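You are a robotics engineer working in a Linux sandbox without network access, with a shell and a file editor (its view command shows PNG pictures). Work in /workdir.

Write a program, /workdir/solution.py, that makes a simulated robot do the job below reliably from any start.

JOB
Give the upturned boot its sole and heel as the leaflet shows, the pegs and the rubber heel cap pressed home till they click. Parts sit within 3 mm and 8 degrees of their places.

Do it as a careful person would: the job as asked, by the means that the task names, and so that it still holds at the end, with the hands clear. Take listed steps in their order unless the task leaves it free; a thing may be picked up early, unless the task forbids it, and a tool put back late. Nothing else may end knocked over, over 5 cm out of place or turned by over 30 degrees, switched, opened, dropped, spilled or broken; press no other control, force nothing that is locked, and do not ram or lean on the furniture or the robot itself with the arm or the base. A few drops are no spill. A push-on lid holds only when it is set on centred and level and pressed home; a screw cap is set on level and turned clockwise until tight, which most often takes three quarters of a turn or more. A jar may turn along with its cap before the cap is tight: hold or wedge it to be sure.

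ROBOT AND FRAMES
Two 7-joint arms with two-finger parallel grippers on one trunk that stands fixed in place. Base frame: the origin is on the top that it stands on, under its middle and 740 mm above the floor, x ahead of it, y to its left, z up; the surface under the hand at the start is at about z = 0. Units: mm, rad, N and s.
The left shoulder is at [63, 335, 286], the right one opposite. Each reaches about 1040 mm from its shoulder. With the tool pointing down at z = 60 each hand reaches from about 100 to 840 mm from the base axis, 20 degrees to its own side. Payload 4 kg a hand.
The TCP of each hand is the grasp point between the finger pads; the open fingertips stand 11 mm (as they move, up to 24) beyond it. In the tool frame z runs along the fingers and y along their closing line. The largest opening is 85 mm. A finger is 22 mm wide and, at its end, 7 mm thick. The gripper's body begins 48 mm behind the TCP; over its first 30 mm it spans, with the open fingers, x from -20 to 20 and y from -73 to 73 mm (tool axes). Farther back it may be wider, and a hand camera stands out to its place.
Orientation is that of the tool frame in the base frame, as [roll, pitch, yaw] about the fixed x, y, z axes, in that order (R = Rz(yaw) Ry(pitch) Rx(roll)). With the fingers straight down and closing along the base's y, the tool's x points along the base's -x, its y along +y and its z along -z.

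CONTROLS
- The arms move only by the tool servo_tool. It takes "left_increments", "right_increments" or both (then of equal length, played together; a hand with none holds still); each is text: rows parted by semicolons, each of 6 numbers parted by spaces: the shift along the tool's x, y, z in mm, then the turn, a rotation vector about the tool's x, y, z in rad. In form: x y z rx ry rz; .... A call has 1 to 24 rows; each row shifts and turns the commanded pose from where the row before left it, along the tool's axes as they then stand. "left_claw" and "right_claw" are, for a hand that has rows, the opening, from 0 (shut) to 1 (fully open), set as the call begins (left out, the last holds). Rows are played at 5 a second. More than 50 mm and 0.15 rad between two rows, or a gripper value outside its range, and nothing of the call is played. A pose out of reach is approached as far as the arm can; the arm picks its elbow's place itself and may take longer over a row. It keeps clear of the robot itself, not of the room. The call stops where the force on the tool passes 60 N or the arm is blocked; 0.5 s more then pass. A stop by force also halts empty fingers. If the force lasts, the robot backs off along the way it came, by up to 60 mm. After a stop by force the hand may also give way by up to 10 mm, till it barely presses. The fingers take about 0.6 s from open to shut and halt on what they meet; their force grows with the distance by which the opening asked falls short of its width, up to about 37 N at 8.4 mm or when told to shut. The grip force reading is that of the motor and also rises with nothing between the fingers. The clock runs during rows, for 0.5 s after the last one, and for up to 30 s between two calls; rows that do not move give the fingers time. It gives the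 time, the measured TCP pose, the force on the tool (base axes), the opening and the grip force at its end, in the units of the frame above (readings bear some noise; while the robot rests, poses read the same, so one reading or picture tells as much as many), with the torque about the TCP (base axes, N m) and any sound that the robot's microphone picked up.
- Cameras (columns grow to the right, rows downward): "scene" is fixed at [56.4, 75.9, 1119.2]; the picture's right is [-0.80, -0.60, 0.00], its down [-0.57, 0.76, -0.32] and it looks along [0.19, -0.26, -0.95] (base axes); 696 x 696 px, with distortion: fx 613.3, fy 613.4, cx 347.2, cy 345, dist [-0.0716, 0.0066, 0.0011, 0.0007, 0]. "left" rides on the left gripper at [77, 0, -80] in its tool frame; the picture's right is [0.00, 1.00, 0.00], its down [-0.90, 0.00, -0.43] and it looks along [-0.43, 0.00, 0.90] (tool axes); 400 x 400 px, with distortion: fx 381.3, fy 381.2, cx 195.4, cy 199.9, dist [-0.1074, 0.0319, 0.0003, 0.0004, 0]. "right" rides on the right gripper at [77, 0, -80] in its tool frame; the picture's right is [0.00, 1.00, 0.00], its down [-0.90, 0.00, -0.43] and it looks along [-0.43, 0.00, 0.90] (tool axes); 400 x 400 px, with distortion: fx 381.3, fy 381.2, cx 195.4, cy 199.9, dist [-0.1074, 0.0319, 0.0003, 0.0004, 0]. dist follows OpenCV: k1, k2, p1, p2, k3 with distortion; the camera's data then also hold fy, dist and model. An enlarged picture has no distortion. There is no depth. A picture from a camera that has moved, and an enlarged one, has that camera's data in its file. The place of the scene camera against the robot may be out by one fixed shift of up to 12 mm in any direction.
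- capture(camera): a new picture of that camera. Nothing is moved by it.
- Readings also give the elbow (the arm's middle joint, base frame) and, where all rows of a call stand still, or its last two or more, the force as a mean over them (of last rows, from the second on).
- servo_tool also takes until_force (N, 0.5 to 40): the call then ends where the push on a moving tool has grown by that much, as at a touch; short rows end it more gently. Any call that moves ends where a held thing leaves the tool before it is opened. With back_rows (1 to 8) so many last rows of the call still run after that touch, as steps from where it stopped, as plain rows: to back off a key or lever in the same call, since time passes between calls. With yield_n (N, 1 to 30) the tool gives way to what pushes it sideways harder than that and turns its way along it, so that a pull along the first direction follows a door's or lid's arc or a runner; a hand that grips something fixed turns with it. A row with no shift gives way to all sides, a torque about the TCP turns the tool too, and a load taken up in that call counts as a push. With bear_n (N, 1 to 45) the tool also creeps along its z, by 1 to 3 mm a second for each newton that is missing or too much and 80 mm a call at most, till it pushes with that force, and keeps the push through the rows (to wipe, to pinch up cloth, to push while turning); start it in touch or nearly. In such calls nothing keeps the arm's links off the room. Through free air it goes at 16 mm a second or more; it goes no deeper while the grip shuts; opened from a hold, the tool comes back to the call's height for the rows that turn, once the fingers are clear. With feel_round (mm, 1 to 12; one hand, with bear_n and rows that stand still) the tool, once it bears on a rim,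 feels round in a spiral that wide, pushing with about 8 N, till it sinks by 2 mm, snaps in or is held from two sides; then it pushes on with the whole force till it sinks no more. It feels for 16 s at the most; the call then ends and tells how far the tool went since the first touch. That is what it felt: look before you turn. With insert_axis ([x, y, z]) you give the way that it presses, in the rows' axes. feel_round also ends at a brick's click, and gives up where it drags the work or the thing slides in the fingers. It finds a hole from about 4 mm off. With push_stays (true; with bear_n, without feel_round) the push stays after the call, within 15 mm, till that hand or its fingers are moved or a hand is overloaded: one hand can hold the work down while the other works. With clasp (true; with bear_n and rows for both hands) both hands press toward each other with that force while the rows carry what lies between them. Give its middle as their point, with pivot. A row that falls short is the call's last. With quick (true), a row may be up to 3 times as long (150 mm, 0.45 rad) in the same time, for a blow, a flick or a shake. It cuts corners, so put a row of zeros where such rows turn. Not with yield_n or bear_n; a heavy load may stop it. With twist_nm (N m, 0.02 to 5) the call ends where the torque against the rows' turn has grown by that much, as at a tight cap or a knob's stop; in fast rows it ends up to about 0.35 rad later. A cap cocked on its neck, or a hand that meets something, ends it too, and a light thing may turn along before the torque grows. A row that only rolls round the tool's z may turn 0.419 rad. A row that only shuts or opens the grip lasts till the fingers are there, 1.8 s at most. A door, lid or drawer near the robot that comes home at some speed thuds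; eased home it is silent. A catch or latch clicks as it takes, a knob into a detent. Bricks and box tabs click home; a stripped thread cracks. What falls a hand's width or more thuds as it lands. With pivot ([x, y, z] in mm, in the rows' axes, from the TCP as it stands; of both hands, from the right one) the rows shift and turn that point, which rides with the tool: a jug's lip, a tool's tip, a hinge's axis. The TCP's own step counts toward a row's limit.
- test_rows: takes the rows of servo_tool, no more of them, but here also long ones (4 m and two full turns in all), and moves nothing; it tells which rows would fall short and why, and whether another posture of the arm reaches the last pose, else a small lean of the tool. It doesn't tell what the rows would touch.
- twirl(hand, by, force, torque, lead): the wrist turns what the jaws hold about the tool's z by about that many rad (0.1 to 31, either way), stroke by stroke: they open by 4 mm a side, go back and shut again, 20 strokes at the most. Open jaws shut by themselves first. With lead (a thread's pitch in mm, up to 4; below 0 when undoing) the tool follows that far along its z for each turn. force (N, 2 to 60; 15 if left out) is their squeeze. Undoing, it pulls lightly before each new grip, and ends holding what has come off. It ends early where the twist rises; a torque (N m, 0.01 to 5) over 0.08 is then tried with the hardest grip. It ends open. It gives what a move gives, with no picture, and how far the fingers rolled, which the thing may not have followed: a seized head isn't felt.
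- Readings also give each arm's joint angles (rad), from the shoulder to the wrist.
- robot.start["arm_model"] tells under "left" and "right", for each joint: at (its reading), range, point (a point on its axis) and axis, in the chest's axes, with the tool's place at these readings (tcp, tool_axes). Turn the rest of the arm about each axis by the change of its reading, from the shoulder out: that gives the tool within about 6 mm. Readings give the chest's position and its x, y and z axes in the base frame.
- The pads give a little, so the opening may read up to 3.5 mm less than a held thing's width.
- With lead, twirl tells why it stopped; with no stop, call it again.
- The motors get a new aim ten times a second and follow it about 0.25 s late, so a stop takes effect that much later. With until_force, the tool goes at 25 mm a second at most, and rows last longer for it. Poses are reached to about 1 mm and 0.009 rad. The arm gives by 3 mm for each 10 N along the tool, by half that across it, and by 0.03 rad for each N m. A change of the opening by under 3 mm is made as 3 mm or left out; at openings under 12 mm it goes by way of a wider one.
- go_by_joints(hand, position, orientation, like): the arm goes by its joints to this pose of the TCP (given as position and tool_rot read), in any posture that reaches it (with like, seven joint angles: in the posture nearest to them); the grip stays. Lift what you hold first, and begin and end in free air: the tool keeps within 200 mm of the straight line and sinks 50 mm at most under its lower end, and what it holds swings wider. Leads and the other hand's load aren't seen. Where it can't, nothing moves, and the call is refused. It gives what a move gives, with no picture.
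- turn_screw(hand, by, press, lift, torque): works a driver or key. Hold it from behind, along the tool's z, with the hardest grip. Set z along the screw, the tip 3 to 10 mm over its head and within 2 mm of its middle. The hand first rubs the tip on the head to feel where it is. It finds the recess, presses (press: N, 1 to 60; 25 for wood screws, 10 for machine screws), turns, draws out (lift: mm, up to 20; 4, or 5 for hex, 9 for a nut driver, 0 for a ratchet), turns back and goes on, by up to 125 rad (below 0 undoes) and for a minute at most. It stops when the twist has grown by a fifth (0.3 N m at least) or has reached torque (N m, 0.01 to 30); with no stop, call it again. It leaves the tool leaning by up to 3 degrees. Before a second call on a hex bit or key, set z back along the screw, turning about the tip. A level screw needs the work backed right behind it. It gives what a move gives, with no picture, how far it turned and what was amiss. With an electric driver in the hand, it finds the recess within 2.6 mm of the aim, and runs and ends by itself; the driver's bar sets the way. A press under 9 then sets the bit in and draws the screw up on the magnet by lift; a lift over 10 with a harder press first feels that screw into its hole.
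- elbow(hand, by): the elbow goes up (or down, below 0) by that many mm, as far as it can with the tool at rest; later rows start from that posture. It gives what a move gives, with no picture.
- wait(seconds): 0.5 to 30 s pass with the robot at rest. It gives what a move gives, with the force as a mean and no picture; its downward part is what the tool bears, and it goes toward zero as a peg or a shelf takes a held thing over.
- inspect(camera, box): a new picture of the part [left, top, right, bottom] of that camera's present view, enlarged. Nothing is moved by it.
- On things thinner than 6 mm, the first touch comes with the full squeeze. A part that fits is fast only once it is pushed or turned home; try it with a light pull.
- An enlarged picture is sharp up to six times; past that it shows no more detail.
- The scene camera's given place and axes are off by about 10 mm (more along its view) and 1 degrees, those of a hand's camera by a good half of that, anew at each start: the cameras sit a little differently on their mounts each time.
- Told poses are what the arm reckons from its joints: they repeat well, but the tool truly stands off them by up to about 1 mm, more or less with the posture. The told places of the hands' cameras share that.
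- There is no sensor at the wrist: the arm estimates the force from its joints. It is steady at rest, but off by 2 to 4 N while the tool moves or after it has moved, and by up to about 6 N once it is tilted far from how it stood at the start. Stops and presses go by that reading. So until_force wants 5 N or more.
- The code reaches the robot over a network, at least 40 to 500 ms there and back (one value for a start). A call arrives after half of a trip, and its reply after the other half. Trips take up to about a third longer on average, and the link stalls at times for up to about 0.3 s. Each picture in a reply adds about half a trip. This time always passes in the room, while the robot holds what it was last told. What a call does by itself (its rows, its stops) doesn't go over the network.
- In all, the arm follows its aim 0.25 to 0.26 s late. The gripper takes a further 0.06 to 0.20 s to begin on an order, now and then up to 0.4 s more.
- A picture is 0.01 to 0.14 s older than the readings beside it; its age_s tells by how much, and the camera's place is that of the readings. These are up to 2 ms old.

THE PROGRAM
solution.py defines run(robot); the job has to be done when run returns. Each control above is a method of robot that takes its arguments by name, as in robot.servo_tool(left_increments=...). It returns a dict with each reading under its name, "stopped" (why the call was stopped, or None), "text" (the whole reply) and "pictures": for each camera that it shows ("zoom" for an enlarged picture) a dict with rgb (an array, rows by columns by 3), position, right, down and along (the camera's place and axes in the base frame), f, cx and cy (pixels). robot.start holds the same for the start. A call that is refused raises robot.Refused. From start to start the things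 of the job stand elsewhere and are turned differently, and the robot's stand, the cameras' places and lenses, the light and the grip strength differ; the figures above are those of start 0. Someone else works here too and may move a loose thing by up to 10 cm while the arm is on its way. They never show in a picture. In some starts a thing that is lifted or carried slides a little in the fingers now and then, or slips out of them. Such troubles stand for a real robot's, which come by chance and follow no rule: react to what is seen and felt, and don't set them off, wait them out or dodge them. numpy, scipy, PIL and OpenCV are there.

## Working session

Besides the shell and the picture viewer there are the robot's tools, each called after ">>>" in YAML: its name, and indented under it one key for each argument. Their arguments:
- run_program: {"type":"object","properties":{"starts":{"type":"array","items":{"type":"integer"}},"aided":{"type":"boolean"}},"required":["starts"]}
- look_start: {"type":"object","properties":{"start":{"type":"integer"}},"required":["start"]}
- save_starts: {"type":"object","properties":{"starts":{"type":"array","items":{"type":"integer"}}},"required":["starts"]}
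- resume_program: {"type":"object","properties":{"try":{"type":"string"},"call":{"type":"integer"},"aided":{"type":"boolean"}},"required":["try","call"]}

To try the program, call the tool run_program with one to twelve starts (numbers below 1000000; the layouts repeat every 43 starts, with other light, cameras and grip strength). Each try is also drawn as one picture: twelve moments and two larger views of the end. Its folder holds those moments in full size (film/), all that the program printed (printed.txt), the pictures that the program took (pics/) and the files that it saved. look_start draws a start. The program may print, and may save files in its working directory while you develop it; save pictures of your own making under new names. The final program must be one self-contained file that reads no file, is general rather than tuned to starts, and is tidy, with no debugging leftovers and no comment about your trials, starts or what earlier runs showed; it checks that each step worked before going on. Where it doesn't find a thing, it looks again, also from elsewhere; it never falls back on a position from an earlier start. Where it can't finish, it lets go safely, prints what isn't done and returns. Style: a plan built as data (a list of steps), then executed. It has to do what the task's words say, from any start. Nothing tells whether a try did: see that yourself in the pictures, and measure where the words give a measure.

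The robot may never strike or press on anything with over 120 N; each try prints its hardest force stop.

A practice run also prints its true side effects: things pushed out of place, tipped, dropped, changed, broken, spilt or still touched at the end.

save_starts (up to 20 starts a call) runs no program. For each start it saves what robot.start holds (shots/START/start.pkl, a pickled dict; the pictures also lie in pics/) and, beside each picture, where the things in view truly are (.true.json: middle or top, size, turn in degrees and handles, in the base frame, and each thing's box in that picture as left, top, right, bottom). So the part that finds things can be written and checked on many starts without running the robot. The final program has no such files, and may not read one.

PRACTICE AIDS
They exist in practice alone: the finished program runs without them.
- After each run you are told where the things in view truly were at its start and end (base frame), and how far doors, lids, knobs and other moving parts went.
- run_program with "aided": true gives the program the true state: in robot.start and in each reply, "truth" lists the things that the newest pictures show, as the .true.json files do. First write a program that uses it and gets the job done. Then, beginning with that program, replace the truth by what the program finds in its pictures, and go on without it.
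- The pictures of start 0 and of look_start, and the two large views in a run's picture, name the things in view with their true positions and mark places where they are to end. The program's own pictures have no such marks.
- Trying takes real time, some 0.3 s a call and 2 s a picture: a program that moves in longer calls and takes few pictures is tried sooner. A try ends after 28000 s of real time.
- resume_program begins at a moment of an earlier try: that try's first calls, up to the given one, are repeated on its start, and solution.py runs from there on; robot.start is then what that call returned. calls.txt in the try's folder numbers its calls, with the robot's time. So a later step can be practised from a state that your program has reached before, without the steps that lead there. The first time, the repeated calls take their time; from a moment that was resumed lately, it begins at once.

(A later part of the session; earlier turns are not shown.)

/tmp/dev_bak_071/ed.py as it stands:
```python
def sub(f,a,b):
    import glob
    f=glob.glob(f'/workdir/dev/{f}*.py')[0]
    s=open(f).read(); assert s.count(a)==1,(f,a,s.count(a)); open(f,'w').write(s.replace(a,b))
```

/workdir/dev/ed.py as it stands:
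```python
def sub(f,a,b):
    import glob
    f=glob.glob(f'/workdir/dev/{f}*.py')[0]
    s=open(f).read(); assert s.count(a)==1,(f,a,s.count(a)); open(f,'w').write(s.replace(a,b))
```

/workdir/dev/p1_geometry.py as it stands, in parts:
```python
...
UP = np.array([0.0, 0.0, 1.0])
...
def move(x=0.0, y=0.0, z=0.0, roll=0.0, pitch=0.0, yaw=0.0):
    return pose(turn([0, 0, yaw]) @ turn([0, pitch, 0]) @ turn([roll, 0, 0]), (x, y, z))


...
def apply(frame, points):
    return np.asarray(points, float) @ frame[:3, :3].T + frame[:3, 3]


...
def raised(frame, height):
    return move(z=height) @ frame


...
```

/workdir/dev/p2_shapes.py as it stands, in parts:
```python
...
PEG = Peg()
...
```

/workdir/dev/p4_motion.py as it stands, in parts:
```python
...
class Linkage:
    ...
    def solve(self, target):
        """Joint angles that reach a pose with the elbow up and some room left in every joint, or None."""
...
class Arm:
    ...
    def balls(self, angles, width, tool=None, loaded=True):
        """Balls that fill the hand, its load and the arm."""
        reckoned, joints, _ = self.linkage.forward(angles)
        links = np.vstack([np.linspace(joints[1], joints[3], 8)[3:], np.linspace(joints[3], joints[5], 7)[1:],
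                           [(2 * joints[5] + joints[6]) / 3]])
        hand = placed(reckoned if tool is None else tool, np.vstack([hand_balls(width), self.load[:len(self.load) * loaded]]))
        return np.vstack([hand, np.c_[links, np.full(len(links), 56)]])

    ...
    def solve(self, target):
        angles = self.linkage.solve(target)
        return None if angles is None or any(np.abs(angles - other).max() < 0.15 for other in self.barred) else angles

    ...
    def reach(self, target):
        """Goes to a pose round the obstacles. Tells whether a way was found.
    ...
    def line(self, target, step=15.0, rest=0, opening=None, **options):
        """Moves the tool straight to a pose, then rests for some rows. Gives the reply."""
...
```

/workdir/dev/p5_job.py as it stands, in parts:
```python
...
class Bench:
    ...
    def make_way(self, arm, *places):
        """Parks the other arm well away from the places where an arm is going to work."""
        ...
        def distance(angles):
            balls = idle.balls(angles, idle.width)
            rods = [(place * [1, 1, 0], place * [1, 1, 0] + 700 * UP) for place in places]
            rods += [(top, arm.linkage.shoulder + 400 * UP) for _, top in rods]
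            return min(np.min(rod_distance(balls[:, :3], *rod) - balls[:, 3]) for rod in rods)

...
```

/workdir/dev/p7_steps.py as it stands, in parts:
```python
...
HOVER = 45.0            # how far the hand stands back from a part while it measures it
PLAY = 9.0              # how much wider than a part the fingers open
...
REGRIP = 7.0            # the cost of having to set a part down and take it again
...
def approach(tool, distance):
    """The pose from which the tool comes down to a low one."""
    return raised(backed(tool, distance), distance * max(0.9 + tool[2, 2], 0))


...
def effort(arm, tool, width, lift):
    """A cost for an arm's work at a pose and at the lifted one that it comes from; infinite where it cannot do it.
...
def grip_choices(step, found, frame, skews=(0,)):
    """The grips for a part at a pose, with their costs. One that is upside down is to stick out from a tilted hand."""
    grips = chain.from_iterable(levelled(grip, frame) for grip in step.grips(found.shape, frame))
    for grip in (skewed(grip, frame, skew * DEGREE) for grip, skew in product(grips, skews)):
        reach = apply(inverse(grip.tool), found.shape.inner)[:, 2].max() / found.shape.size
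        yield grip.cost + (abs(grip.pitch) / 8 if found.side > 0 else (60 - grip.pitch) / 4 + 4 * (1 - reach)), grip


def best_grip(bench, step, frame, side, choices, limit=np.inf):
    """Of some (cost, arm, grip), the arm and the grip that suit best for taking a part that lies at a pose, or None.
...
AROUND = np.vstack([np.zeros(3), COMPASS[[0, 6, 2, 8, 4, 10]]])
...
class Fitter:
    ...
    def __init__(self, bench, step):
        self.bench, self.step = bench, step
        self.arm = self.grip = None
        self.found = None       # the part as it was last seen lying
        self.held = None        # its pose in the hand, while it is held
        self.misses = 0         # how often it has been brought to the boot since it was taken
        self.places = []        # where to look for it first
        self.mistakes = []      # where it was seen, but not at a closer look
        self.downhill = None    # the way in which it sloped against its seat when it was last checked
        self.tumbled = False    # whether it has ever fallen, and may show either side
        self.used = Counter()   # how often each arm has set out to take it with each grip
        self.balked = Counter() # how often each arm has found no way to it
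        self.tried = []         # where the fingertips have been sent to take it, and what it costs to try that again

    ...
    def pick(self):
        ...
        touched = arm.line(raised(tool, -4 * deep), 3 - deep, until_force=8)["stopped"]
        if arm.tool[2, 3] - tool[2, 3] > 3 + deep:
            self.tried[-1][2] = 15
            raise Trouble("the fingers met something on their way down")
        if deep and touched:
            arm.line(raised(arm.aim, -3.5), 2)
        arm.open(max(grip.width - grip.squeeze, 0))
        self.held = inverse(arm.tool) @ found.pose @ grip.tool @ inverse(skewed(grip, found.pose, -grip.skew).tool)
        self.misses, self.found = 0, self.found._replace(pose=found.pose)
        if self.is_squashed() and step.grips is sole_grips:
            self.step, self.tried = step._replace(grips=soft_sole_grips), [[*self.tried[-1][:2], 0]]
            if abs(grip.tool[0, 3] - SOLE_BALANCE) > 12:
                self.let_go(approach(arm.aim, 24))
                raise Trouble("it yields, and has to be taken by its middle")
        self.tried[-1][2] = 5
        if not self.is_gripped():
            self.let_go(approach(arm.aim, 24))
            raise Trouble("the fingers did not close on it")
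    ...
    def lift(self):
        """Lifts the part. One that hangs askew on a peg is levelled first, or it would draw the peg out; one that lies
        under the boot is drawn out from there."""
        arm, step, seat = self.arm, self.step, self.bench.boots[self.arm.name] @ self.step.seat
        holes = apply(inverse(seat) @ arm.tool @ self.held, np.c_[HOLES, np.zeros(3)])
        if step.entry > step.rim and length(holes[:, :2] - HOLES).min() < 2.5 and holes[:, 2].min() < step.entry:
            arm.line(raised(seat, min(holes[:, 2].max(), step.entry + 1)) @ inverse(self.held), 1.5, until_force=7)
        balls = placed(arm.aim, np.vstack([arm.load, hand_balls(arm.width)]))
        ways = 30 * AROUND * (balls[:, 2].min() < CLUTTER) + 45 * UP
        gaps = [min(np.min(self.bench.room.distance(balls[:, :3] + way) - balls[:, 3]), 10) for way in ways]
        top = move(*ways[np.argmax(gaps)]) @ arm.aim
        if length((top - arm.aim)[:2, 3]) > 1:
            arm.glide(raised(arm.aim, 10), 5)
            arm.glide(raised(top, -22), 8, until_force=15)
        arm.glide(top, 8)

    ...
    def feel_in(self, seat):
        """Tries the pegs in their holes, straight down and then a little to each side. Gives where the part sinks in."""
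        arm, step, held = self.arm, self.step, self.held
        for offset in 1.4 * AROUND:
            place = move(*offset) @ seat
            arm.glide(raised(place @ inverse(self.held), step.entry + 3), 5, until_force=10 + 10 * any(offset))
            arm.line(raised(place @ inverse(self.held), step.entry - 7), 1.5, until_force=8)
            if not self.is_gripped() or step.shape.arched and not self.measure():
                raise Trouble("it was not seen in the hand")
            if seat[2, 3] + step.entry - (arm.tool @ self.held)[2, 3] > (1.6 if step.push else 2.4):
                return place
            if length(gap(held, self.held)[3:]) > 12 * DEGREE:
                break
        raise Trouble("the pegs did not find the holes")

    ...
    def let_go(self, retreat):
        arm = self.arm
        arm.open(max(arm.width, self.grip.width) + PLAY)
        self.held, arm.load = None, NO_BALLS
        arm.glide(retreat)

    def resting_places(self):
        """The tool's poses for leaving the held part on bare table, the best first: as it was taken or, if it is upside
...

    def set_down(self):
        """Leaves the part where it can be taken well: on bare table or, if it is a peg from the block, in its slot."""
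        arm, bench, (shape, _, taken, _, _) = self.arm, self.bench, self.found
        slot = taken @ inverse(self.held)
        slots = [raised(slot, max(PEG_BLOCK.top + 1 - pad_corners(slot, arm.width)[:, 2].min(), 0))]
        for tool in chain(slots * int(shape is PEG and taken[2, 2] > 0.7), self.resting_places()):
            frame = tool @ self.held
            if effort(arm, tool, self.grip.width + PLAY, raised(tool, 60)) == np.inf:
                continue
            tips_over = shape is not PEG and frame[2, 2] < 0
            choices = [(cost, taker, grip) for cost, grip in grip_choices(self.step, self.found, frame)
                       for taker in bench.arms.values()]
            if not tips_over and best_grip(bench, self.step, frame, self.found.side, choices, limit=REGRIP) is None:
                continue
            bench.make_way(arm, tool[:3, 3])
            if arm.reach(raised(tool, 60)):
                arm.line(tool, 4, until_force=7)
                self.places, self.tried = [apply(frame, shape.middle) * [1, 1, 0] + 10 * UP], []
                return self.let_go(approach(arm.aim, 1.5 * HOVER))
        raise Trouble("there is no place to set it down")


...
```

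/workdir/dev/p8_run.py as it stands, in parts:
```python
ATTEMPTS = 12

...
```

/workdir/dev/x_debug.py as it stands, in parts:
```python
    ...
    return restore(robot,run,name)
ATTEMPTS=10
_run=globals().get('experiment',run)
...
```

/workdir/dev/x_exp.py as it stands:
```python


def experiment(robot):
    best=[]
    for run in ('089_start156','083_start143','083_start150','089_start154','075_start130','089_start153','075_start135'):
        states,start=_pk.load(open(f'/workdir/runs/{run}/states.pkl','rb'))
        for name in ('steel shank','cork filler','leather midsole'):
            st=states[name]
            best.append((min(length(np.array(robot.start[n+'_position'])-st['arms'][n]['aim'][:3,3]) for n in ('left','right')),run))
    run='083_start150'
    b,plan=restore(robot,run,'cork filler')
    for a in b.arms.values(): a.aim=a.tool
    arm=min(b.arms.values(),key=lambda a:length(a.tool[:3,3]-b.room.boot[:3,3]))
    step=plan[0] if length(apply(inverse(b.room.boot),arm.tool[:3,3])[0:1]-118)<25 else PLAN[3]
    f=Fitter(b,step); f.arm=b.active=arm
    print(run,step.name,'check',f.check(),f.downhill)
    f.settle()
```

```bash
cd /workdir/dev; cat > /tmp/e1.py <<'E'
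from ed import *
sub('p7','''        gaps = [min(np.min(self.bench.room.distance(balls[:, :3] + way) - balls[:, 3]), 10) for way in ways]
''','''        gaps = [min(np.min(self.bench.room.distance(balls[:, :3] + way) - balls[:, 3]), 10)
                - 50 * (arm.solve(move(*way) @ arm.aim) is None) for way in ways]
''')
sub('p7','''        for tool in chain(slots * int(shape is PEG and taken[2, 2] > 0.7), self.resting_places()):
            frame = tool @ self.held
            if effort(arm, tool, self.grip.width + PLAY, raised(tool, 60)) == np.inf:
                continue
            tips_over = shape is not PEG and frame[2, 2] < 0
            choices = [(cost, taker, grip) for cost, grip in grip_choices(self.step, self.found, frame)
                       for taker in bench.arms.values()]
            if not tips_over and best_grip(bench, self.step, frame, self.found.side, choices, limit=REGRIP) is None:
                continue
            bench.make_way(arm, tool[:3, 3])
            if arm.reach(raised(tool, 60)):
                arm.line(tool, 4, until_force=7)
                self.places, self.tried = [apply(frame, shape.middle) * [1, 1, 0] + 10 * UP], []
                return self.let_go(approach(arm.aim, 1.5 * HOVER))
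''','''        tools = chain(slots * int(shape is PEG and taken[2, 2] > 0.7), self.resting_places())
        for tool in islice(filter(self.is_good_rest, tools), 20):
            bench.make_way(arm, tool[:3, 3])
            if arm.reach(raised(tool, 60)):
                arm.line(tool, 4, until_force=7)
                self.places, self.tried = [apply(tool @ self.held, shape.middle) * [1, 1, 0] + 10 * UP], []
                return self.let_go(approach(arm.aim, 1.5 * HOVER))
''')
sub('p7','''    def set_down(self):
''','''    def is_good_rest(self, tool):
        """Whether the arm can leave the part at a pose of the tool, where it either tips over or can be taken well."""
        frame = tool @ self.held
        if effort(self.arm, tool, self.grip.width + PLAY, raised(tool, 60)) == np.inf:
            return False
        if self.step.shape is not PEG and frame[2, 2] < 0:
            return True
        choices = [(cost, arm, grip) for cost, grip in grip_choices(self.step, self.found, frame)
                   for arm in self.bench.arms.values()]
        return best_grip(self.bench, self.step, frame, self.found.side, choices, limit=REGRIP) is not None

    def set_down(self):
''')
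sub('p7','''        for offset in 1.4 * AROUND:
''','''        for offset in islice(self.probes, len(AROUND)):
''')
sub('p7','''        self.places = []        # where to look for it first
''','''        self.ring = cycle(1.4 * AROUND[1:])
        self.probes = None      # the offsets at which it is still to be tried on the boot
        self.places = []        # where to look for it first
''')
sub('p7','''        self.misses, self.found = 0, self.found._replace(pose=found.pose)
''','''        self.misses, self.probes, self.found = 0, chain([np.zeros(3)], self.ring), self.found._replace(pose=found.pose)
''')
sub('p8','ATTEMPTS = 12','ATTEMPTS = 16')
E
PYTHONPATH=.:$PYTHONPATH python3 /tmp/e1.py; cat p0* p1*; cat ../build.sh
```

```text
"""Gives the upturned boot its pegs, shank, filler, soles, heel lifts and heel cap.

The hands' cameras find each part by its colour and outline and measure its pose by its edges. Each part is measured
where it lies, again in the fingers, and once more on the boot. Lengths are in mm, poses are 4 x 4 matrices.
"""
from collections import Counter, namedtuple
from itertools import chain, product

import cv2
import numpy as np
from scipy.interpolate import CubicSpline
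from scipy.linalg import block_diag
from scipy.ndimage import gaussian_filter1d
from scipy.optimize import least_squares
from scipy.spatial.transform import Rotation


# ---------------------------------------------------------------------------------------------------------- geometry

UP = np.array([0.0, 0.0, 1.0])
DEGREE = np.pi / 180


def first(choice):
    return choice[0]


def length(vectors):
    return np.linalg.norm(vectors, axis=-1)


def unit(vectors):
    return np.asarray(vectors, float) / np.maximum(length(vectors), 1e-9)[..., None]


def turn(vector):
    """The rotation matrix of a rotation vector."""
    return cv2.Rodrigues(np.asarray(vector, float))[0]


def pose(rotation=np.eye(3), position=(0, 0, 0)):
    matrix = np.eye(4)
    matrix[:3, :3], matrix[:3, 3] = rotation, position
    return matrix


def move(x=0.0, y=0.0, z=0.0, roll=0.0, pitch=0.0, yaw=0.0):
    return pose(turn([0, 0, yaw]) @ turn([0, pitch, 0]) @ turn([roll, 0, 0]), (x, y, z))


def nudge(step):
    """The pose of a shift and a rotation vector."""
    return pose(turn(step[3:]), step[:3])


def inverse(frame):
    return pose(frame[:3, :3].T, -frame[:3, :3].T @ frame[:3, 3])


def apply(frame, points):
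    return np.asarray(points, float) @ frame[:3, :3].T + frame[:3, 3]


def gap(start, end):
    """The shift and the rotation vector that lead from one pose to another, in the axes of the first."""
    between = inverse(start) @ end
    return np.r_[between[:3, 3], Rotation.from_matrix(between[:3, :3]).as_rotvec()]


def raised(frame, height):
    return move(z=height) @ frame


def backed(tool, distance):
    return tool @ move(z=-distance)


def heading(frame):
    return np.arctan2(frame[1, 0], frame[0, 0])


def roll_pitch_yaw(frame):
    rest = turn(-heading(frame) * UP) @ frame[:3, :3]
    return np.array([np.arctan2(-rest[1, 2], rest[1, 1]), np.arctan2(-rest[2, 0], rest[0, 0]), heading(frame)])


def downward(yaw=0.0, pitch=0.0):
    """A tool that points down with its camera's side toward yaw; a positive pitch swings the fingers to that side."""
    return move(yaw=yaw, roll=np.pi) @ move(pitch=pitch)


def box_distance(points, low, high):
    """Signed distance of points from a box."""
    beyond = np.maximum(np.subtract(low, points), np.subtract(points, high))
    return length(np.maximum(beyond, 0)) + np.minimum(beyond.max(-1), 0)


def rod_distance(points, start, end):
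    """Distance of points from a straight piece of line."""
    axis, offset = np.subtract(end, start), points - np.asarray(start, float)
    return length(offset - np.clip(offset @ axis / (axis @ axis), 0, 1)[..., None] * axis)
#!/bin/sh
# build.sh [final|exp]
cd /workdir
case "$1" in
final) cat dev/p[0-8]_*.py > solution.py;;
drop) cat dev/p[0-8]_*.py dev/x_drop.py dev/x_debug.py > solution.py;;
exp) cat dev/p[0-8]_*.py dev/x_exp.py dev/x_debug.py > solution.py;;
*) cat dev/p[0-8]_*.py dev/x_debug.py > solution.py;;
esac
python3 -m py_compile solution.py && wc -l solution.pycat: 'p0*': No such file or directory
```

```bash
cd /workdir; sed -i 's/from itertools import chain, product/from itertools import chain, cycle, islice, product/' dev/p1*.py; sed -i 's/^ATTEMPTS=10/ATTEMPTS=12/' dev/x_debug.py; ./build.sh
```

```text
2088 solution.py
```

>>> run_program:
  starts: [165,166,167,168,169,170,171,155,173,175,178,179]

```text
start 165: the program ran to its end; ended at 663 s after 318 calls; force stops 0; side effects: none; picture: runs/095_start165/film.png
truly, at the start (base frame, mm): leather midsole middle [491.0, 371.0, 14.0], turned 98.0 degrees; rubber outsole middle [258.0, 256.0, 10.0], turned 120.0 degrees; brown heel lift middle [453.0, -348.0, 19.0], turned -97.0 degrees; cream heel lift middle [473.0, -180.0, 19.0], turned -97.0 degrees; red heel lift middle [463.0, -264.0, 19.0], turned -97.0 degrees; steel shank middle [374.0, -169.0, 19.0], turned -97.0 degrees; cork filler middle [364.0, -253.0, 19.0], turned -97.0 degrees; beech peg middle [209.0, -244.0, 21.0], turned -89.0 degrees; rubber heel cap middle [353.0, -337.0, 21.0], turned -97.0 degrees; leaflet middle [643.0, 58.0, 133.0], turned -92.0 degrees; heel board middle [409.0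, -259.0, 9.0], turned -97.0 degrees
truly, at the end (base frame, mm): leather midsole middle [318.0, 46.0, 150.0], turned -90.0 degrees; rubber outsole middle [318.0, 47.0, 154.0], turned -90.0 degrees; brown heel lift middle [317.0, 115.0, 154.0], turned -90.0 degrees; cream heel lift middle [317.0, 114.0, 159.0], turned -90.0 degrees; red heel lift middle [317.0, 114.0, 163.0], turned -90.0 degrees; beech peg middle [329.0, 104.0, 152.0], turned -60.0 degrees; beech peg middle [317.0, 126.0, 152.0], turned -45.0 degrees; rubber heel cap middle [317.0, 113.0, 170.0], turned -90.0 degrees; sole board middle [401.0, 288.0, 14.0], turned -93.0 degrees; leaflet middle [643.0, 58.0, 133.0], turned -92.0 degrees; peg block middle [209.0, -203.0, 8.0], turned -89.0 degrees
peg 2: probe [1.4 0. ] @214 | refused @336 | rubber outsole: it yields, and has to be taken by its middle @423 | The sole and the heel are fitted. @662

start 166: the program ran to its end; ended at 611 s after 309 calls; force stops 0; side effects: none; picture: runs/095_start166/film.png
truly, at the start (base frame, mm): leather midsole middle [487.0, 73.0, 5.0], turned 93.0 degrees; rubber outsole middle [123.0, 156.0, 9.0], turned -132.0 degrees; brown heel lift middle [452.0, -318.0, 19.0], turned -89.0 degrees; cream heel lift middle [450.0, -148.0, 19.0], turned -89.0 degrees; red heel lift middle [451.0, -233.0, 19.0], turned -89.0 degrees; steel shank middle [350.0, -150.0, 19.0], turned -89.0 degrees; cork filler middle [351.0, -235.0, 19.0], turned -89.0 degrees; beech peg middle [217.0, -71.0, 21.0], turned -103.0 degrees; beech peg middle [208.0, -110.0, 21.0], turned -103.0 degrees; beech peg middle [199.0, -149.0, 21.0], turned -103.0 degrees; rubber heel cap middle [352.0, -320.0,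 21.0], turned -89.0 degrees; leaflet middle [641.0, 67.0, 133.0], turned -90.0 degrees
truly, at the end (base frame, mm): leather midsole middle [318.0, 47.0, 150.0], turned -90.0 degrees; rubber outsole middle [318.0, 47.0, 154.0], turned -90.0 degrees; brown heel lift middle [317.0, 115.0, 154.0], turned -90.0 degrees; cream heel lift middle [317.0, 115.0, 159.0], turned -90.0 degrees; red heel lift middle [317.0, 114.0, 163.0], turned -90.0 degrees; beech peg middle [329.0, 104.0, 152.0], turned -135.0 degrees; rubber heel cap middle [317.0, 113.0, 170.0], turned -90.0 degrees; sole board middle [267.0, 349.0, 14.0], turned -79.0 degrees; peg block middle [208.0, -110.0, 8.0], turned -103.0 degrees; leaflet middle [641.0, 67.0, 133.0], turned -90.0 degrees
peg 1: probe [ 0.7 -1.2] @171 | rubber outsole: it yields, and has to be taken by its middle @408 | The sole and the heel are fitted. @610

start 167: the program ran to its end; ended at 754 s after 350 calls; force stops 0; side effects: none; picture: runs/095_start167/film.png
truly, at the start (base frame, mm): leather midsole middle [384.0, 384.0, 17.0], turned 29.0 degrees; rubber outsole middle [168.0, 82.0, 6.0], turned 154.0 degrees; brown heel lift middle [483.0, -279.0, 19.0], turned -86.0 degrees; cream heel lift middle [472.0, -110.0, 19.0], turned -86.0 degrees; red heel lift middle [478.0, -195.0, 19.0], turned -86.0 degrees; steel shank middle [373.0, -117.0, 19.0], turned -86.0 degrees; cork filler middle [378.0, -202.0, 19.0], turned -86.0 degrees; beech peg middle [174.0, -107.0, 21.0], turned -69.0 degrees; beech peg middle [188.0, -144.0, 21.0], turned -69.0 degrees; beech peg middle [203.0, -182.0, 21.0], turned -69.0 degrees; rubber heel cap middle [383.0, -287.0, 21.0], turned -86.0 degrees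; heel board middle [423.0, -199.0, 9.0], turned -86.0 degrees; leaflet middle [647.0, 69.0, 133.0], turned -89.0 degrees; peg block middle [188.0, -144.0, 8.0], turned -69.0 degrees; sole board middle [292.0, 299.0, 14.0], turned -73.0 degrees
truly, at the end (base frame, mm): leather midsole middle [317.0, 47.0, 150.0], turned -90.0 degrees; rubber outsole middle [317.0, 46.0, 154.0], turned -90.0 degrees; brown heel lift middle [317.0, 115.0, 154.0], turned -91.0 degrees; cream heel lift middle [317.0, 113.0, 159.0], turned -90.0 degrees; red heel lift middle [317.0, 114.0, 163.0], turned -90.0 degrees; beech peg middle [305.0, 104.0, 152.0], turned -74.0 degrees; beech peg middle [329.0, 104.0, 152.0], turned -106.0 degrees; beech peg middle [317.0, 126.0, 152.0], turned -66.0 degrees; rubber heel cap middle [317.0, 113.0, 170.0], turned -90.0 degrees; sole board middle [292.0, 299.0, 14.0], turned -73.0 degrees; leaflet middle [647.0, 69.0, 133.0], turned -89.0 degrees; peg block middle [188.0, -144.0, 8.0], turned -69.0 degrees; heel board middle [423.0, -199.0, 9.0], turned -86.0 degrees
steel shank: the right arm stop: LEFT; the commanded pose is now @318 | rubber outsole: it yields, and has to be taken by its middle @483 | The sole and the heel are fitted. @753

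start 168: the program ran to its end; ended at 596 s after 309 calls; force stops 0; side effects: none; picture: runs/095_start168/film.png
truly, at the start (base frame, mm): leather midsole middle [429.0, 346.0, 12.0], turned 7.0 degrees; rubber outsole middle [293.0, 496.0, 17.0], turned 96.0 degrees; brown heel lift middle [453.0, -211.0, 19.0], turned -88.0 degrees; cream heel lift middle [448.0, -41.0, 19.0], turned -88.0 degrees; red heel lift middle [450.0, -127.0, 19.0], turned -88.0 degrees; steel shank middle [348.0, -46.0, 19.0], turned -88.0 degrees; cork filler middle [351.0, -130.0, 19.0], turned -88.0 degrees; beech peg middle [244.0, -14.0, 21.0], turned -83.0 degrees; beech peg middle [249.0, -54.0, 21.0], turned -83.0 degrees; rubber heel cap middle [353.0, -215.0, 21.0], turned -88.0 degrees; heel board middle [396.0, -129.0, 9.0], turned -88.0 degrees; peg block middle [249.0, -54.0, 8.0], turned -83.0 degrees; leaflet middle [646.0, 161.0, 133.0], turned -90.0 degrees
truly, at the end (base frame, mm): leather midsole middle [318.0, 147.0, 150.0], turned -90.0 degrees; rubber outsole middle [318.0, 147.0, 154.0], turned -90.0 degrees; brown heel lift middle [317.0, 215.0, 154.0], turned -90.0 degrees; cream heel lift middle [317.0, 214.0, 159.0], turned -90.0 degrees; red heel lift middle [317.0, 214.0, 163.0], turned -90.0 degrees; beech peg middle [305.0, 204.0, 152.0], turned -120.0 degrees; beech peg middle [329.0, 204.0, 152.0], turned -75.0 degrees; beech peg middle [317.0, 226.0, 152.0], turned -60.0 degrees; rubber heel cap middle [317.0, 213.0, 170.0], turned -90.0 degrees; sole board middle [397.0, 433.0, 14.0], turned -80.0 degrees; leaflet middle [646.0, 161.0, 133.0], turned -90.0 degrees; peg block middle [249.0, -54.0, 8.0], turned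 -83.0 degrees
leather midsole: the fingers met something on their way down @322 | rubber outsole: it yields, and has to be taken by its middle @386 | The sole and the heel are fitted. @595

start 169: the program ran to its end; ended at 779 s after 369 calls; force stops 0; side effects: none; picture: runs/095_start169/film.png
truly, at the start (base frame, mm): leather midsole middle [363.0, 403.0, 25.0], turned -85.0 degrees; rubber outsole middle [196.0, 436.0, 13.0], turned 12.0 degrees; brown heel lift middle [484.0, -172.0, 19.0], turned -89.0 degrees; cream heel lift middle [481.0, -2.0, 19.0], turned -89.0 degrees; red heel lift middle [483.0, -87.0, 19.0], turned -89.0 degrees; steel shank middle [381.0, -5.0, 19.0], turned -89.0 degrees; cork filler middle [383.0, -90.0, 19.0], turned -89.0 degrees; beech peg middle [219.0, 13.0, 21.0], turned -101.0 degrees; beech peg middle [211.0, -27.0, 21.0], turned -101.0 degrees; beech peg middle [203.0, -66.0, 21.0], turned -101.0 degrees; rubber heel cap middle [384.0, -175.0, 21.0], turned -89.0 degrees; heel board middle [428.0, -89.0, 9.0], turned -89.0 degrees; leaflet middle [591.0, 287.0, 133.0], turned -78.0 degrees; peg block middle [211.0, -27.0, 8.0], turned -101.0 degrees
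truly, at the end (base frame, mm): leather midsole middle [318.0, 146.0, 150.0], turned -90.0 degrees; rubber outsole middle [318.0, 146.0, 154.0], turned -90.0 degrees; brown heel lift middle [317.0, 215.0, 154.0], turned -90.0 degrees; cream heel lift middle [317.0, 215.0, 159.0], turned -90.0 degrees; red heel lift middle [317.0, 214.0, 163.0], turned -90.0 degrees; beech peg middle [305.0, 204.0, 152.0], turned -135.0 degrees; beech peg middle [329.0, 204.0, 152.0], turned 16.0 degrees; beech peg middle [317.0, 226.0, 152.0], turned -90.0 degrees; rubber heel cap middle [317.0, 213.0, 170.0], turned -90.0 degrees; sole board middle [308.0, 399.0, 14.0], turned -85.0 degrees; leaflet middle [591.0, 287.0, 133.0], turned -78.0 degrees; peg block middle [211.0, -26.0, 8.0], turned -102.0 degrees; heel board middle [429.0, -88.0, 9.0], turned -89.0 degrees
peg 2: the right arm stop: LEFT; the commanded pose is now the m @196 | peg 2: press @197 | cork filler: the right arm stop: LEFT; the commanded pose is now @383 | cork filler: set_down @432 | The sole and the heel are fitted. @778

start 170: the program ran to its end; ended at 606 s after 310 calls; force stops 0; side effects: none; picture: runs/095_start170/film.png
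truly, at the start (base frame, mm): leather midsole middle [384.0, 190.0, 15.0], turned -115.0 degrees; rubber outsole middle [149.0, 141.0, 10.0], turned 133.0 degrees; brown heel lift middle [477.0, -453.0, 19.0], turned -80.0 degrees; cream heel lift middle [448.0, -286.0, 19.0], turned -80.0 degrees; red heel lift middle [463.0, -371.0, 19.0], turned -80.0 degrees; steel shank middle [350.0, -304.0, 19.0], turned -80.0 degrees; cork filler middle [365.0, -388.0, 19.0], turned -80.0 degrees; beech peg middle [181.0, -328.0, 21.0], turned -112.0 degrees; beech peg middle [166.0, -365.0, 21.0], turned -112.0 degrees; beech peg middle [151.0, -402.0, 21.0], turned -112.0 degrees; rubber heel cap middle [379.0, -472.0, 21.0], turned -80.0 degrees; leaflet middle [646.0, -135.0, 133.0], turned -89.0 degrees; heel board middle [409.0, -381.0, 9.0], turned -80.0 degrees; sole board middle [295.0, 121.0, 14.0], turned -92.0 degrees
truly, at the end (base frame, mm): leather midsole middle [318.0, -153.0, 150.0], turned -90.0 degrees; rubber outsole middle [318.0, -153.0, 154.0], turned -90.0 degrees; brown heel lift middle [317.0, -85.0, 154.0], turned -90.0 degrees; cream heel lift middle [317.0, -86.0, 159.0], turned -90.0 degrees; red heel lift middle [317.0, -86.0, 163.0], turned -90.0 degrees; beech peg middle [329.0, -96.0, 152.0], turned -45.0 degrees; rubber heel cap middle [317.0, -87.0, 170.0], turned -90.0 degrees; sole board middle [295.0, 121.0, 14.0], turned -92.0 degrees; leaflet middle [646.0, -135.0, 133.0], turned -89.0 degrees; heel board middle [409.0, -381.0, 9.0], turned -80.0 degrees; peg block middle [166.0, -365.0, 8.0], turned -112.0 degrees
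cork filler: the right arm stop: LEFT; the commanded pose is now @305 | The sole and the heel are fitted. @606

start 171: the program ran to its end; ended at 767 s after 347 calls; force stops 0; side effects: none; picture: runs/095_start171/film.png
truly, at the start (base frame, mm): leather midsole middle [327.0, 120.0, 12.0], turned 5.0 degrees; rubber outsole middle [228.0, 279.0, 12.0], turned -6.0 degrees; brown heel lift middle [478.0, -323.0, 19.0], turned -92.0 degrees; cream heel lift middle [485.0, -154.0, 19.0], turned -92.0 degrees; red heel lift middle [481.0, -239.0, 19.0], turned -92.0 degrees; steel shank middle [385.0, -151.0, 19.0], turned -92.0 degrees; cork filler middle [382.0, -236.0, 19.0], turned -92.0 degrees; rubber heel cap middle [378.0, -320.0, 21.0], turned -92.0 degrees; leaflet middle [646.0, 6.0, 133.0], turned -88.0 degrees; heel board middle [427.0, -238.0, 9.0], turned -92.0 degrees; peg block middle [178.0, -197.0, 8.0], turned -79.0 degrees
truly, at the end (base frame, mm): leather midsole middle [318.0, -3.0, 150.0], turned -90.0 degrees; rubber outsole middle [318.0, -3.0, 154.0], turned -90.0 degrees; brown heel lift middle [317.0, 65.0, 154.0], turned -90.0 degrees; cream heel lift middle [317.0, 64.0, 159.0], turned -90.0 degrees; red heel lift middle [318.0, 64.0, 163.0], turned -90.0 degrees; steel shank middle [317.0, 10.0, 145.0], turned -90.0 degrees; beech peg middle [305.0, 54.0, 152.0], turned -76.0 degrees; beech peg middle [329.0, 54.0, 152.0], turned -60.0 degrees; beech peg middle [317.0, 76.0, 152.0], turned 153.0 degrees; rubber heel cap middle [317.0, 63.0, 170.0], turned -90.0 degrees; sole board middle [347.0, 282.0, 14.0], turned -74.0 degrees; leaflet middle [646.0, 6.0, 133.0], turned -88.0 degrees;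 peg block middle [179.0, -199.0, 8.0], turned -79.0 degrees; heel board middle [427.0, -238.0, 9.0], turned -92.0 degrees
peg 3: the left arm stop: LEFT; the commanded pose is now the me @268 | peg 3: press @270 | refused @313 | rubber outsole: it yields, and has to be taken by its middle @533 | The sole and the heel are fitted. @767

start 155: the program ran to its end; ended at 601 s after 320 calls; force stops 0; side effects: none; picture: runs/095_start155/film.png
truly, at the start (base frame, mm): leather midsole middle [270.0, 380.0, 18.0], turned -140.0 degrees; rubber outsole middle [128.0, 27.0, 6.0], turned 72.0 degrees; brown heel lift middle [432.0, -346.0, 19.0], turned -91.0 degrees; cream heel lift middle [435.0, -176.0, 19.0], turned -91.0 degrees; red heel lift middle [434.0, -261.0, 19.0], turned -91.0 degrees; steel shank middle [336.0, -175.0, 19.0], turned -91.0 degrees; cork filler middle [334.0, -260.0, 19.0], turned -91.0 degrees; beech peg middle [200.0, -152.0, 21.0], turned -87.0 degrees; beech peg middle [202.0, -192.0, 21.0], turned -87.0 degrees; beech peg middle [204.0, -232.0, 21.0], turned -87.0 degrees; rubber heel cap middle [332.0, -345.0, 21.0], turned -91.0 degrees; leaflet middle [593.0, 53.0, 133.0], turned -91.0 degrees; heel board middle [379.0, -261.0, 9.0], turned -91.0 degrees; peg block middle [202.0, -192.0, 8.0], turned -87.0 degrees
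truly, at the end (base frame, mm): leather midsole middle [268.0, 47.0, 150.0], turned -90.0 degrees; rubber outsole middle [268.0, 47.0, 154.0], turned -90.0 degrees; brown heel lift middle [267.0, 114.0, 154.0], turned -90.0 degrees; cream heel lift middle [267.0, 115.0, 159.0], turned -90.0 degrees; red heel lift middle [267.0, 114.0, 163.0], turned -90.0 degrees; beech peg middle [279.0, 104.0, 152.0], turned -60.0 degrees; rubber heel cap middle [267.0, 113.0, 170.0], turned -90.0 degrees; sole board middle [339.0, 359.0, 14.0], turned -83.0 degrees; leaflet middle [593.0, 53.0, 133.0], turned -91.0 degrees; peg block middle [201.0, -192.0, 8.0], turned -88.0 degrees
peg 2: probe [-1.4  0. ] @205 | rubber outsole: it yields, and has to be taken by its middle @406 | The sole and the heel are fitted. @600

start 173: the program ran to its end; ended at 754 s after 348 calls; force stops 0; side effects: none; picture: runs/095_start173/film.png
truly, at the start (base frame, mm): leather midsole middle [169.0, 267.0, 5.0], turned 91.0 degrees; rubber outsole middle [159.0, 77.0, 12.0], turned -169.0 degrees; brown heel lift middle [436.0, -297.0, 19.0], turned -91.0 degrees; cream heel lift middle [438.0, -128.0, 19.0], turned -91.0 degrees; red heel lift middle [437.0, -213.0, 19.0], turned -91.0 degrees; steel shank middle [338.0, -128.0, 19.0], turned -91.0 degrees; cork filler middle [337.0, -213.0, 19.0], turned -91.0 degrees; beech peg middle [202.0, -35.0, 21.0], turned -76.0 degrees; beech peg middle [212.0, -74.0, 21.0], turned -76.0 degrees; beech peg middle [221.0, -113.0, 21.0], turned -76.0 degrees; rubber heel cap middle [336.0, -297.0, 21.0], turned -91.0 degrees; leaflet middle [559.0, 231.0, 133.0], turned -88.0 degrees; heel board middle [382.0,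 -213.0, 9.0], turned -91.0 degrees
truly, at the end (base frame, mm): leather midsole middle [267.0, 96.0, 150.0], turned -90.0 degrees; rubber outsole middle [267.0, 97.0, 154.0], turned -90.0 degrees; brown heel lift middle [266.0, 165.0, 154.0], turned -90.0 degrees; cream heel lift middle [266.0, 164.0, 159.0], turned -90.0 degrees; red heel lift middle [266.0, 165.0, 163.0], turned -90.0 degrees; beech peg middle [255.0, 154.0, 152.0], turned -106.0 degrees; beech peg middle [279.0, 154.0, 152.0], turned -45.0 degrees; beech peg middle [267.0, 176.0, 152.0], turned -44.0 degrees; rubber heel cap middle [267.0, 163.0, 170.0], turned -90.0 degrees; sole board middle [327.0, 367.0, 14.0], turned -90.0 degrees; leaflet middle [559.0, 231.0, 133.0], turned -88.0 degrees; peg block middle [211.0, -74.0, 8.0], turned -76.0 degrees
steel shank: the right arm stop: LEFT; the commanded pose is now @281 | steel shank: set_down @322 | rubber outsole: it yields, and has to be taken by its middle @509 | The sole and the heel are fitted. @753

start 175: the program ran to its end; ended at 1024 s after 478 calls; force stops 0; side effects: none; picture: runs/095_start175/film.png
truly, at the start (base frame, mm): leather midsole middle [426.0, 357.0, 13.0], turned -117.0 degrees; brown heel lift middle [412.0, -361.0, 19.0], turned -92.0 degrees; cream heel lift middle [418.0, -191.0, 19.0], turned -92.0 degrees; red heel lift middle [415.0, -277.0, 19.0], turned -92.0 degrees; steel shank middle [319.0, -189.0, 19.0], turned -92.0 degrees; cork filler middle [316.0, -274.0, 19.0], turned -92.0 degrees; beech peg middle [189.0, -225.0, 21.0], turned -118.0 degrees; beech peg middle [170.0, -261.0, 21.0], turned -118.0 degrees; beech peg middle [152.0, -296.0, 21.0], turned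 -118.0 degrees; rubber heel cap middle [312.0, -358.0, 21.0], turned -92.0 degrees; leaflet middle [591.0, -38.0, 133.0], turned -92.0 degrees; heel board middle [361.0, -275.0, 9.0], turned -92.0 degrees
truly, at the end (base frame, mm): leather midsole middle [267.0, -3.0, 150.0], turned -90.0 degrees; rubber outsole middle [267.0, -3.0, 154.0], turned -90.0 degrees; brown heel lift middle [266.0, 65.0, 154.0], turned -90.0 degrees; cream heel lift middle [266.0, 64.0, 159.0], turned -90.0 degrees; red heel lift middle [266.0, 64.0, 163.0], turned -90.0 degrees; beech peg middle [255.0, 54.0, 152.0], turned -105.0 degrees; beech peg middle [279.0, 54.0, 152.0], turned -105.0 degrees; beech peg middle [267.0, 76.0, 152.0], turned 151.0 degrees; rubber heel cap middle [267.0, 63.0, 170.0], turned -90.0 degrees; sole board middle [353.0, 271.0, 14.0], turned -96.0 degrees; leaflet middle [591.0, -38.0, 133.0], turned -92.0 degrees; peg block middle [172.0, -261.0, 8.0], turned -118.0 degrees
steel shank: the right arm stop: LEFT; the commanded pose is now @334 | steel shank: the fingers did not close on it @374x3 | steel shank: set_down @417x4 | steel shank: the left arm stop: LEFT; the commanded pose is now  @579 | rubber outsole: the right arm has no free way @750 | rubber outsole: it yields, and has to be taken by its middle @815 | The sole and the heel are fitted. @1023

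start 178: the program ran to its end; ended at 677 s after 323 calls; force stops 0; side effects: none; picture: runs/095_start178/film.png
truly, at the start (base frame, mm): leather midsole middle [217.0, 366.0, 16.0], turned -177.0 degrees; rubber outsole middle [148.0, 162.0, 6.0], turned -38.0 degrees; brown heel lift middle [443.0, -331.0, 19.0], turned -88.0 degrees; cream heel lift middle [438.0, -161.0, 19.0], turned -88.0 degrees; red heel lift middle [441.0, -246.0, 19.0], turned -88.0 degrees; steel shank middle [339.0, -165.0, 19.0], turned -88.0 degrees; cork filler middle [341.0, -250.0, 19.0], turned -88.0 degrees; rubber heel cap middle [343.0, -334.0, 21.0], turned -88.0 degrees; leaflet middle [636.0, 45.0, 133.0], turned -94.0 degrees; heel board middle [386.0, -249.0, 9.0], turned -88.0 degrees
truly, at the end (base frame, mm): leather midsole middle [318.0, -3.0, 150.0], turned -90.0 degrees; rubber outsole middle [318.0, -3.0, 154.0], turned -90.0 degrees; brown heel lift middle [316.0, 65.0, 154.0], turned -90.0 degrees; cream heel lift middle [317.0, 64.0, 159.0], turned -90.0 degrees; red heel lift middle [317.0, 65.0, 163.0], turned -90.0 degrees; beech peg middle [329.0, 54.0, 152.0], turned -45.0 degrees; rubber heel cap middle [317.0, 63.0, 170.0], turned -90.0 degrees; peg block middle [215.0, -155.0, 8.0], turned -73.0 degrees; leaflet middle [636.0, 45.0, 133.0], turned -94.0 degrees; sole board middle [286.0, 307.0, 14.0], turned -82.0 degrees; heel board middle [386.0, -249.0, 9.0], turned -88.0 degrees
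rubber outsole: it yields, and has to be taken by its middle @469 | The sole and the heel are fitted. @677

start 179: the program ran to its end; ended at 1603 s after 663 calls; force stops 0; side effects: none; picture: runs/095_start179/film.png
truly, at the start (base frame, mm): leather midsole middle [187.0, 153.0, 9.0], turned -152.0 degrees; rubber outsole middle [-169.0, 74.0, 11.0], turned -152.0 degrees; brown heel lift middle [460.0, -108.0, 19.0], turned -42.0 degrees; cream heel lift middle [333.0, 4.0, 19.0], turned -42.0 degrees; red heel lift middle [397.0, -52.0, 19.0], turned -42.0 degrees; steel shank middle [268.0, -71.0, 19.0], turned -42.0 degrees; cork filler middle [332.0, -127.0, 19.0], turned -42.0 degrees; rubber heel cap middle [395.0, -184.0, 21.0], turned -42.0 degrees; heel board middle [362.0, -94.0, 9.0], turned -42.0 degrees; leaflet middle [354.0, 273.0, 133.0], turned -45.0 degrees
truly, at the end (base frame, mm): leather midsole middle [121.0, 46.0, 150.0], turned -45.0 degrees; rubber outsole middle [121.0, 46.0, 154.0], turned -45.0 degrees; brown heel lift middle [72.0, 93.0, 154.0], turned -45.0 degrees; cream heel lift middle [72.0, 93.0, 159.0], turned -45.0 degrees; red heel lift middle [73.0, 93.0, 163.0], turned -45.0 degrees; beech peg middle [71.0, 77.0, 152.0], turned -153.0 degrees; beech peg middle [88.0, 94.0, 153.0], turned 135.0 degrees; beech peg middle [64.0, 101.0, 152.0], turned -15.0 degrees; rubber heel cap middle [73.0, 92.0, 170.0], turned -45.0 degrees; leaflet middle [354.0, 273.0, 133.0], turned -45.0 degrees; sole board middle [-122.0, 215.0, 14.0], turned -34.0 degrees; peg block middle [106.0, -145.0, 8.0], turned -32.0 degrees
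peg 2: the left arm stop: LEFT; the commanded pose is now the me @214 | peg 2: press @216x9 | peg 2: set_down @283x7 | peg 3: probe [-1.4  0. ] @856 | rubber outsole: it yields, and has to be taken by its middle @1079x3 | rubber outsole: the pegs did not find the holes @1257 | rubber outsole: set_down @1262 | The sole and the heel are fitted. @1602
```

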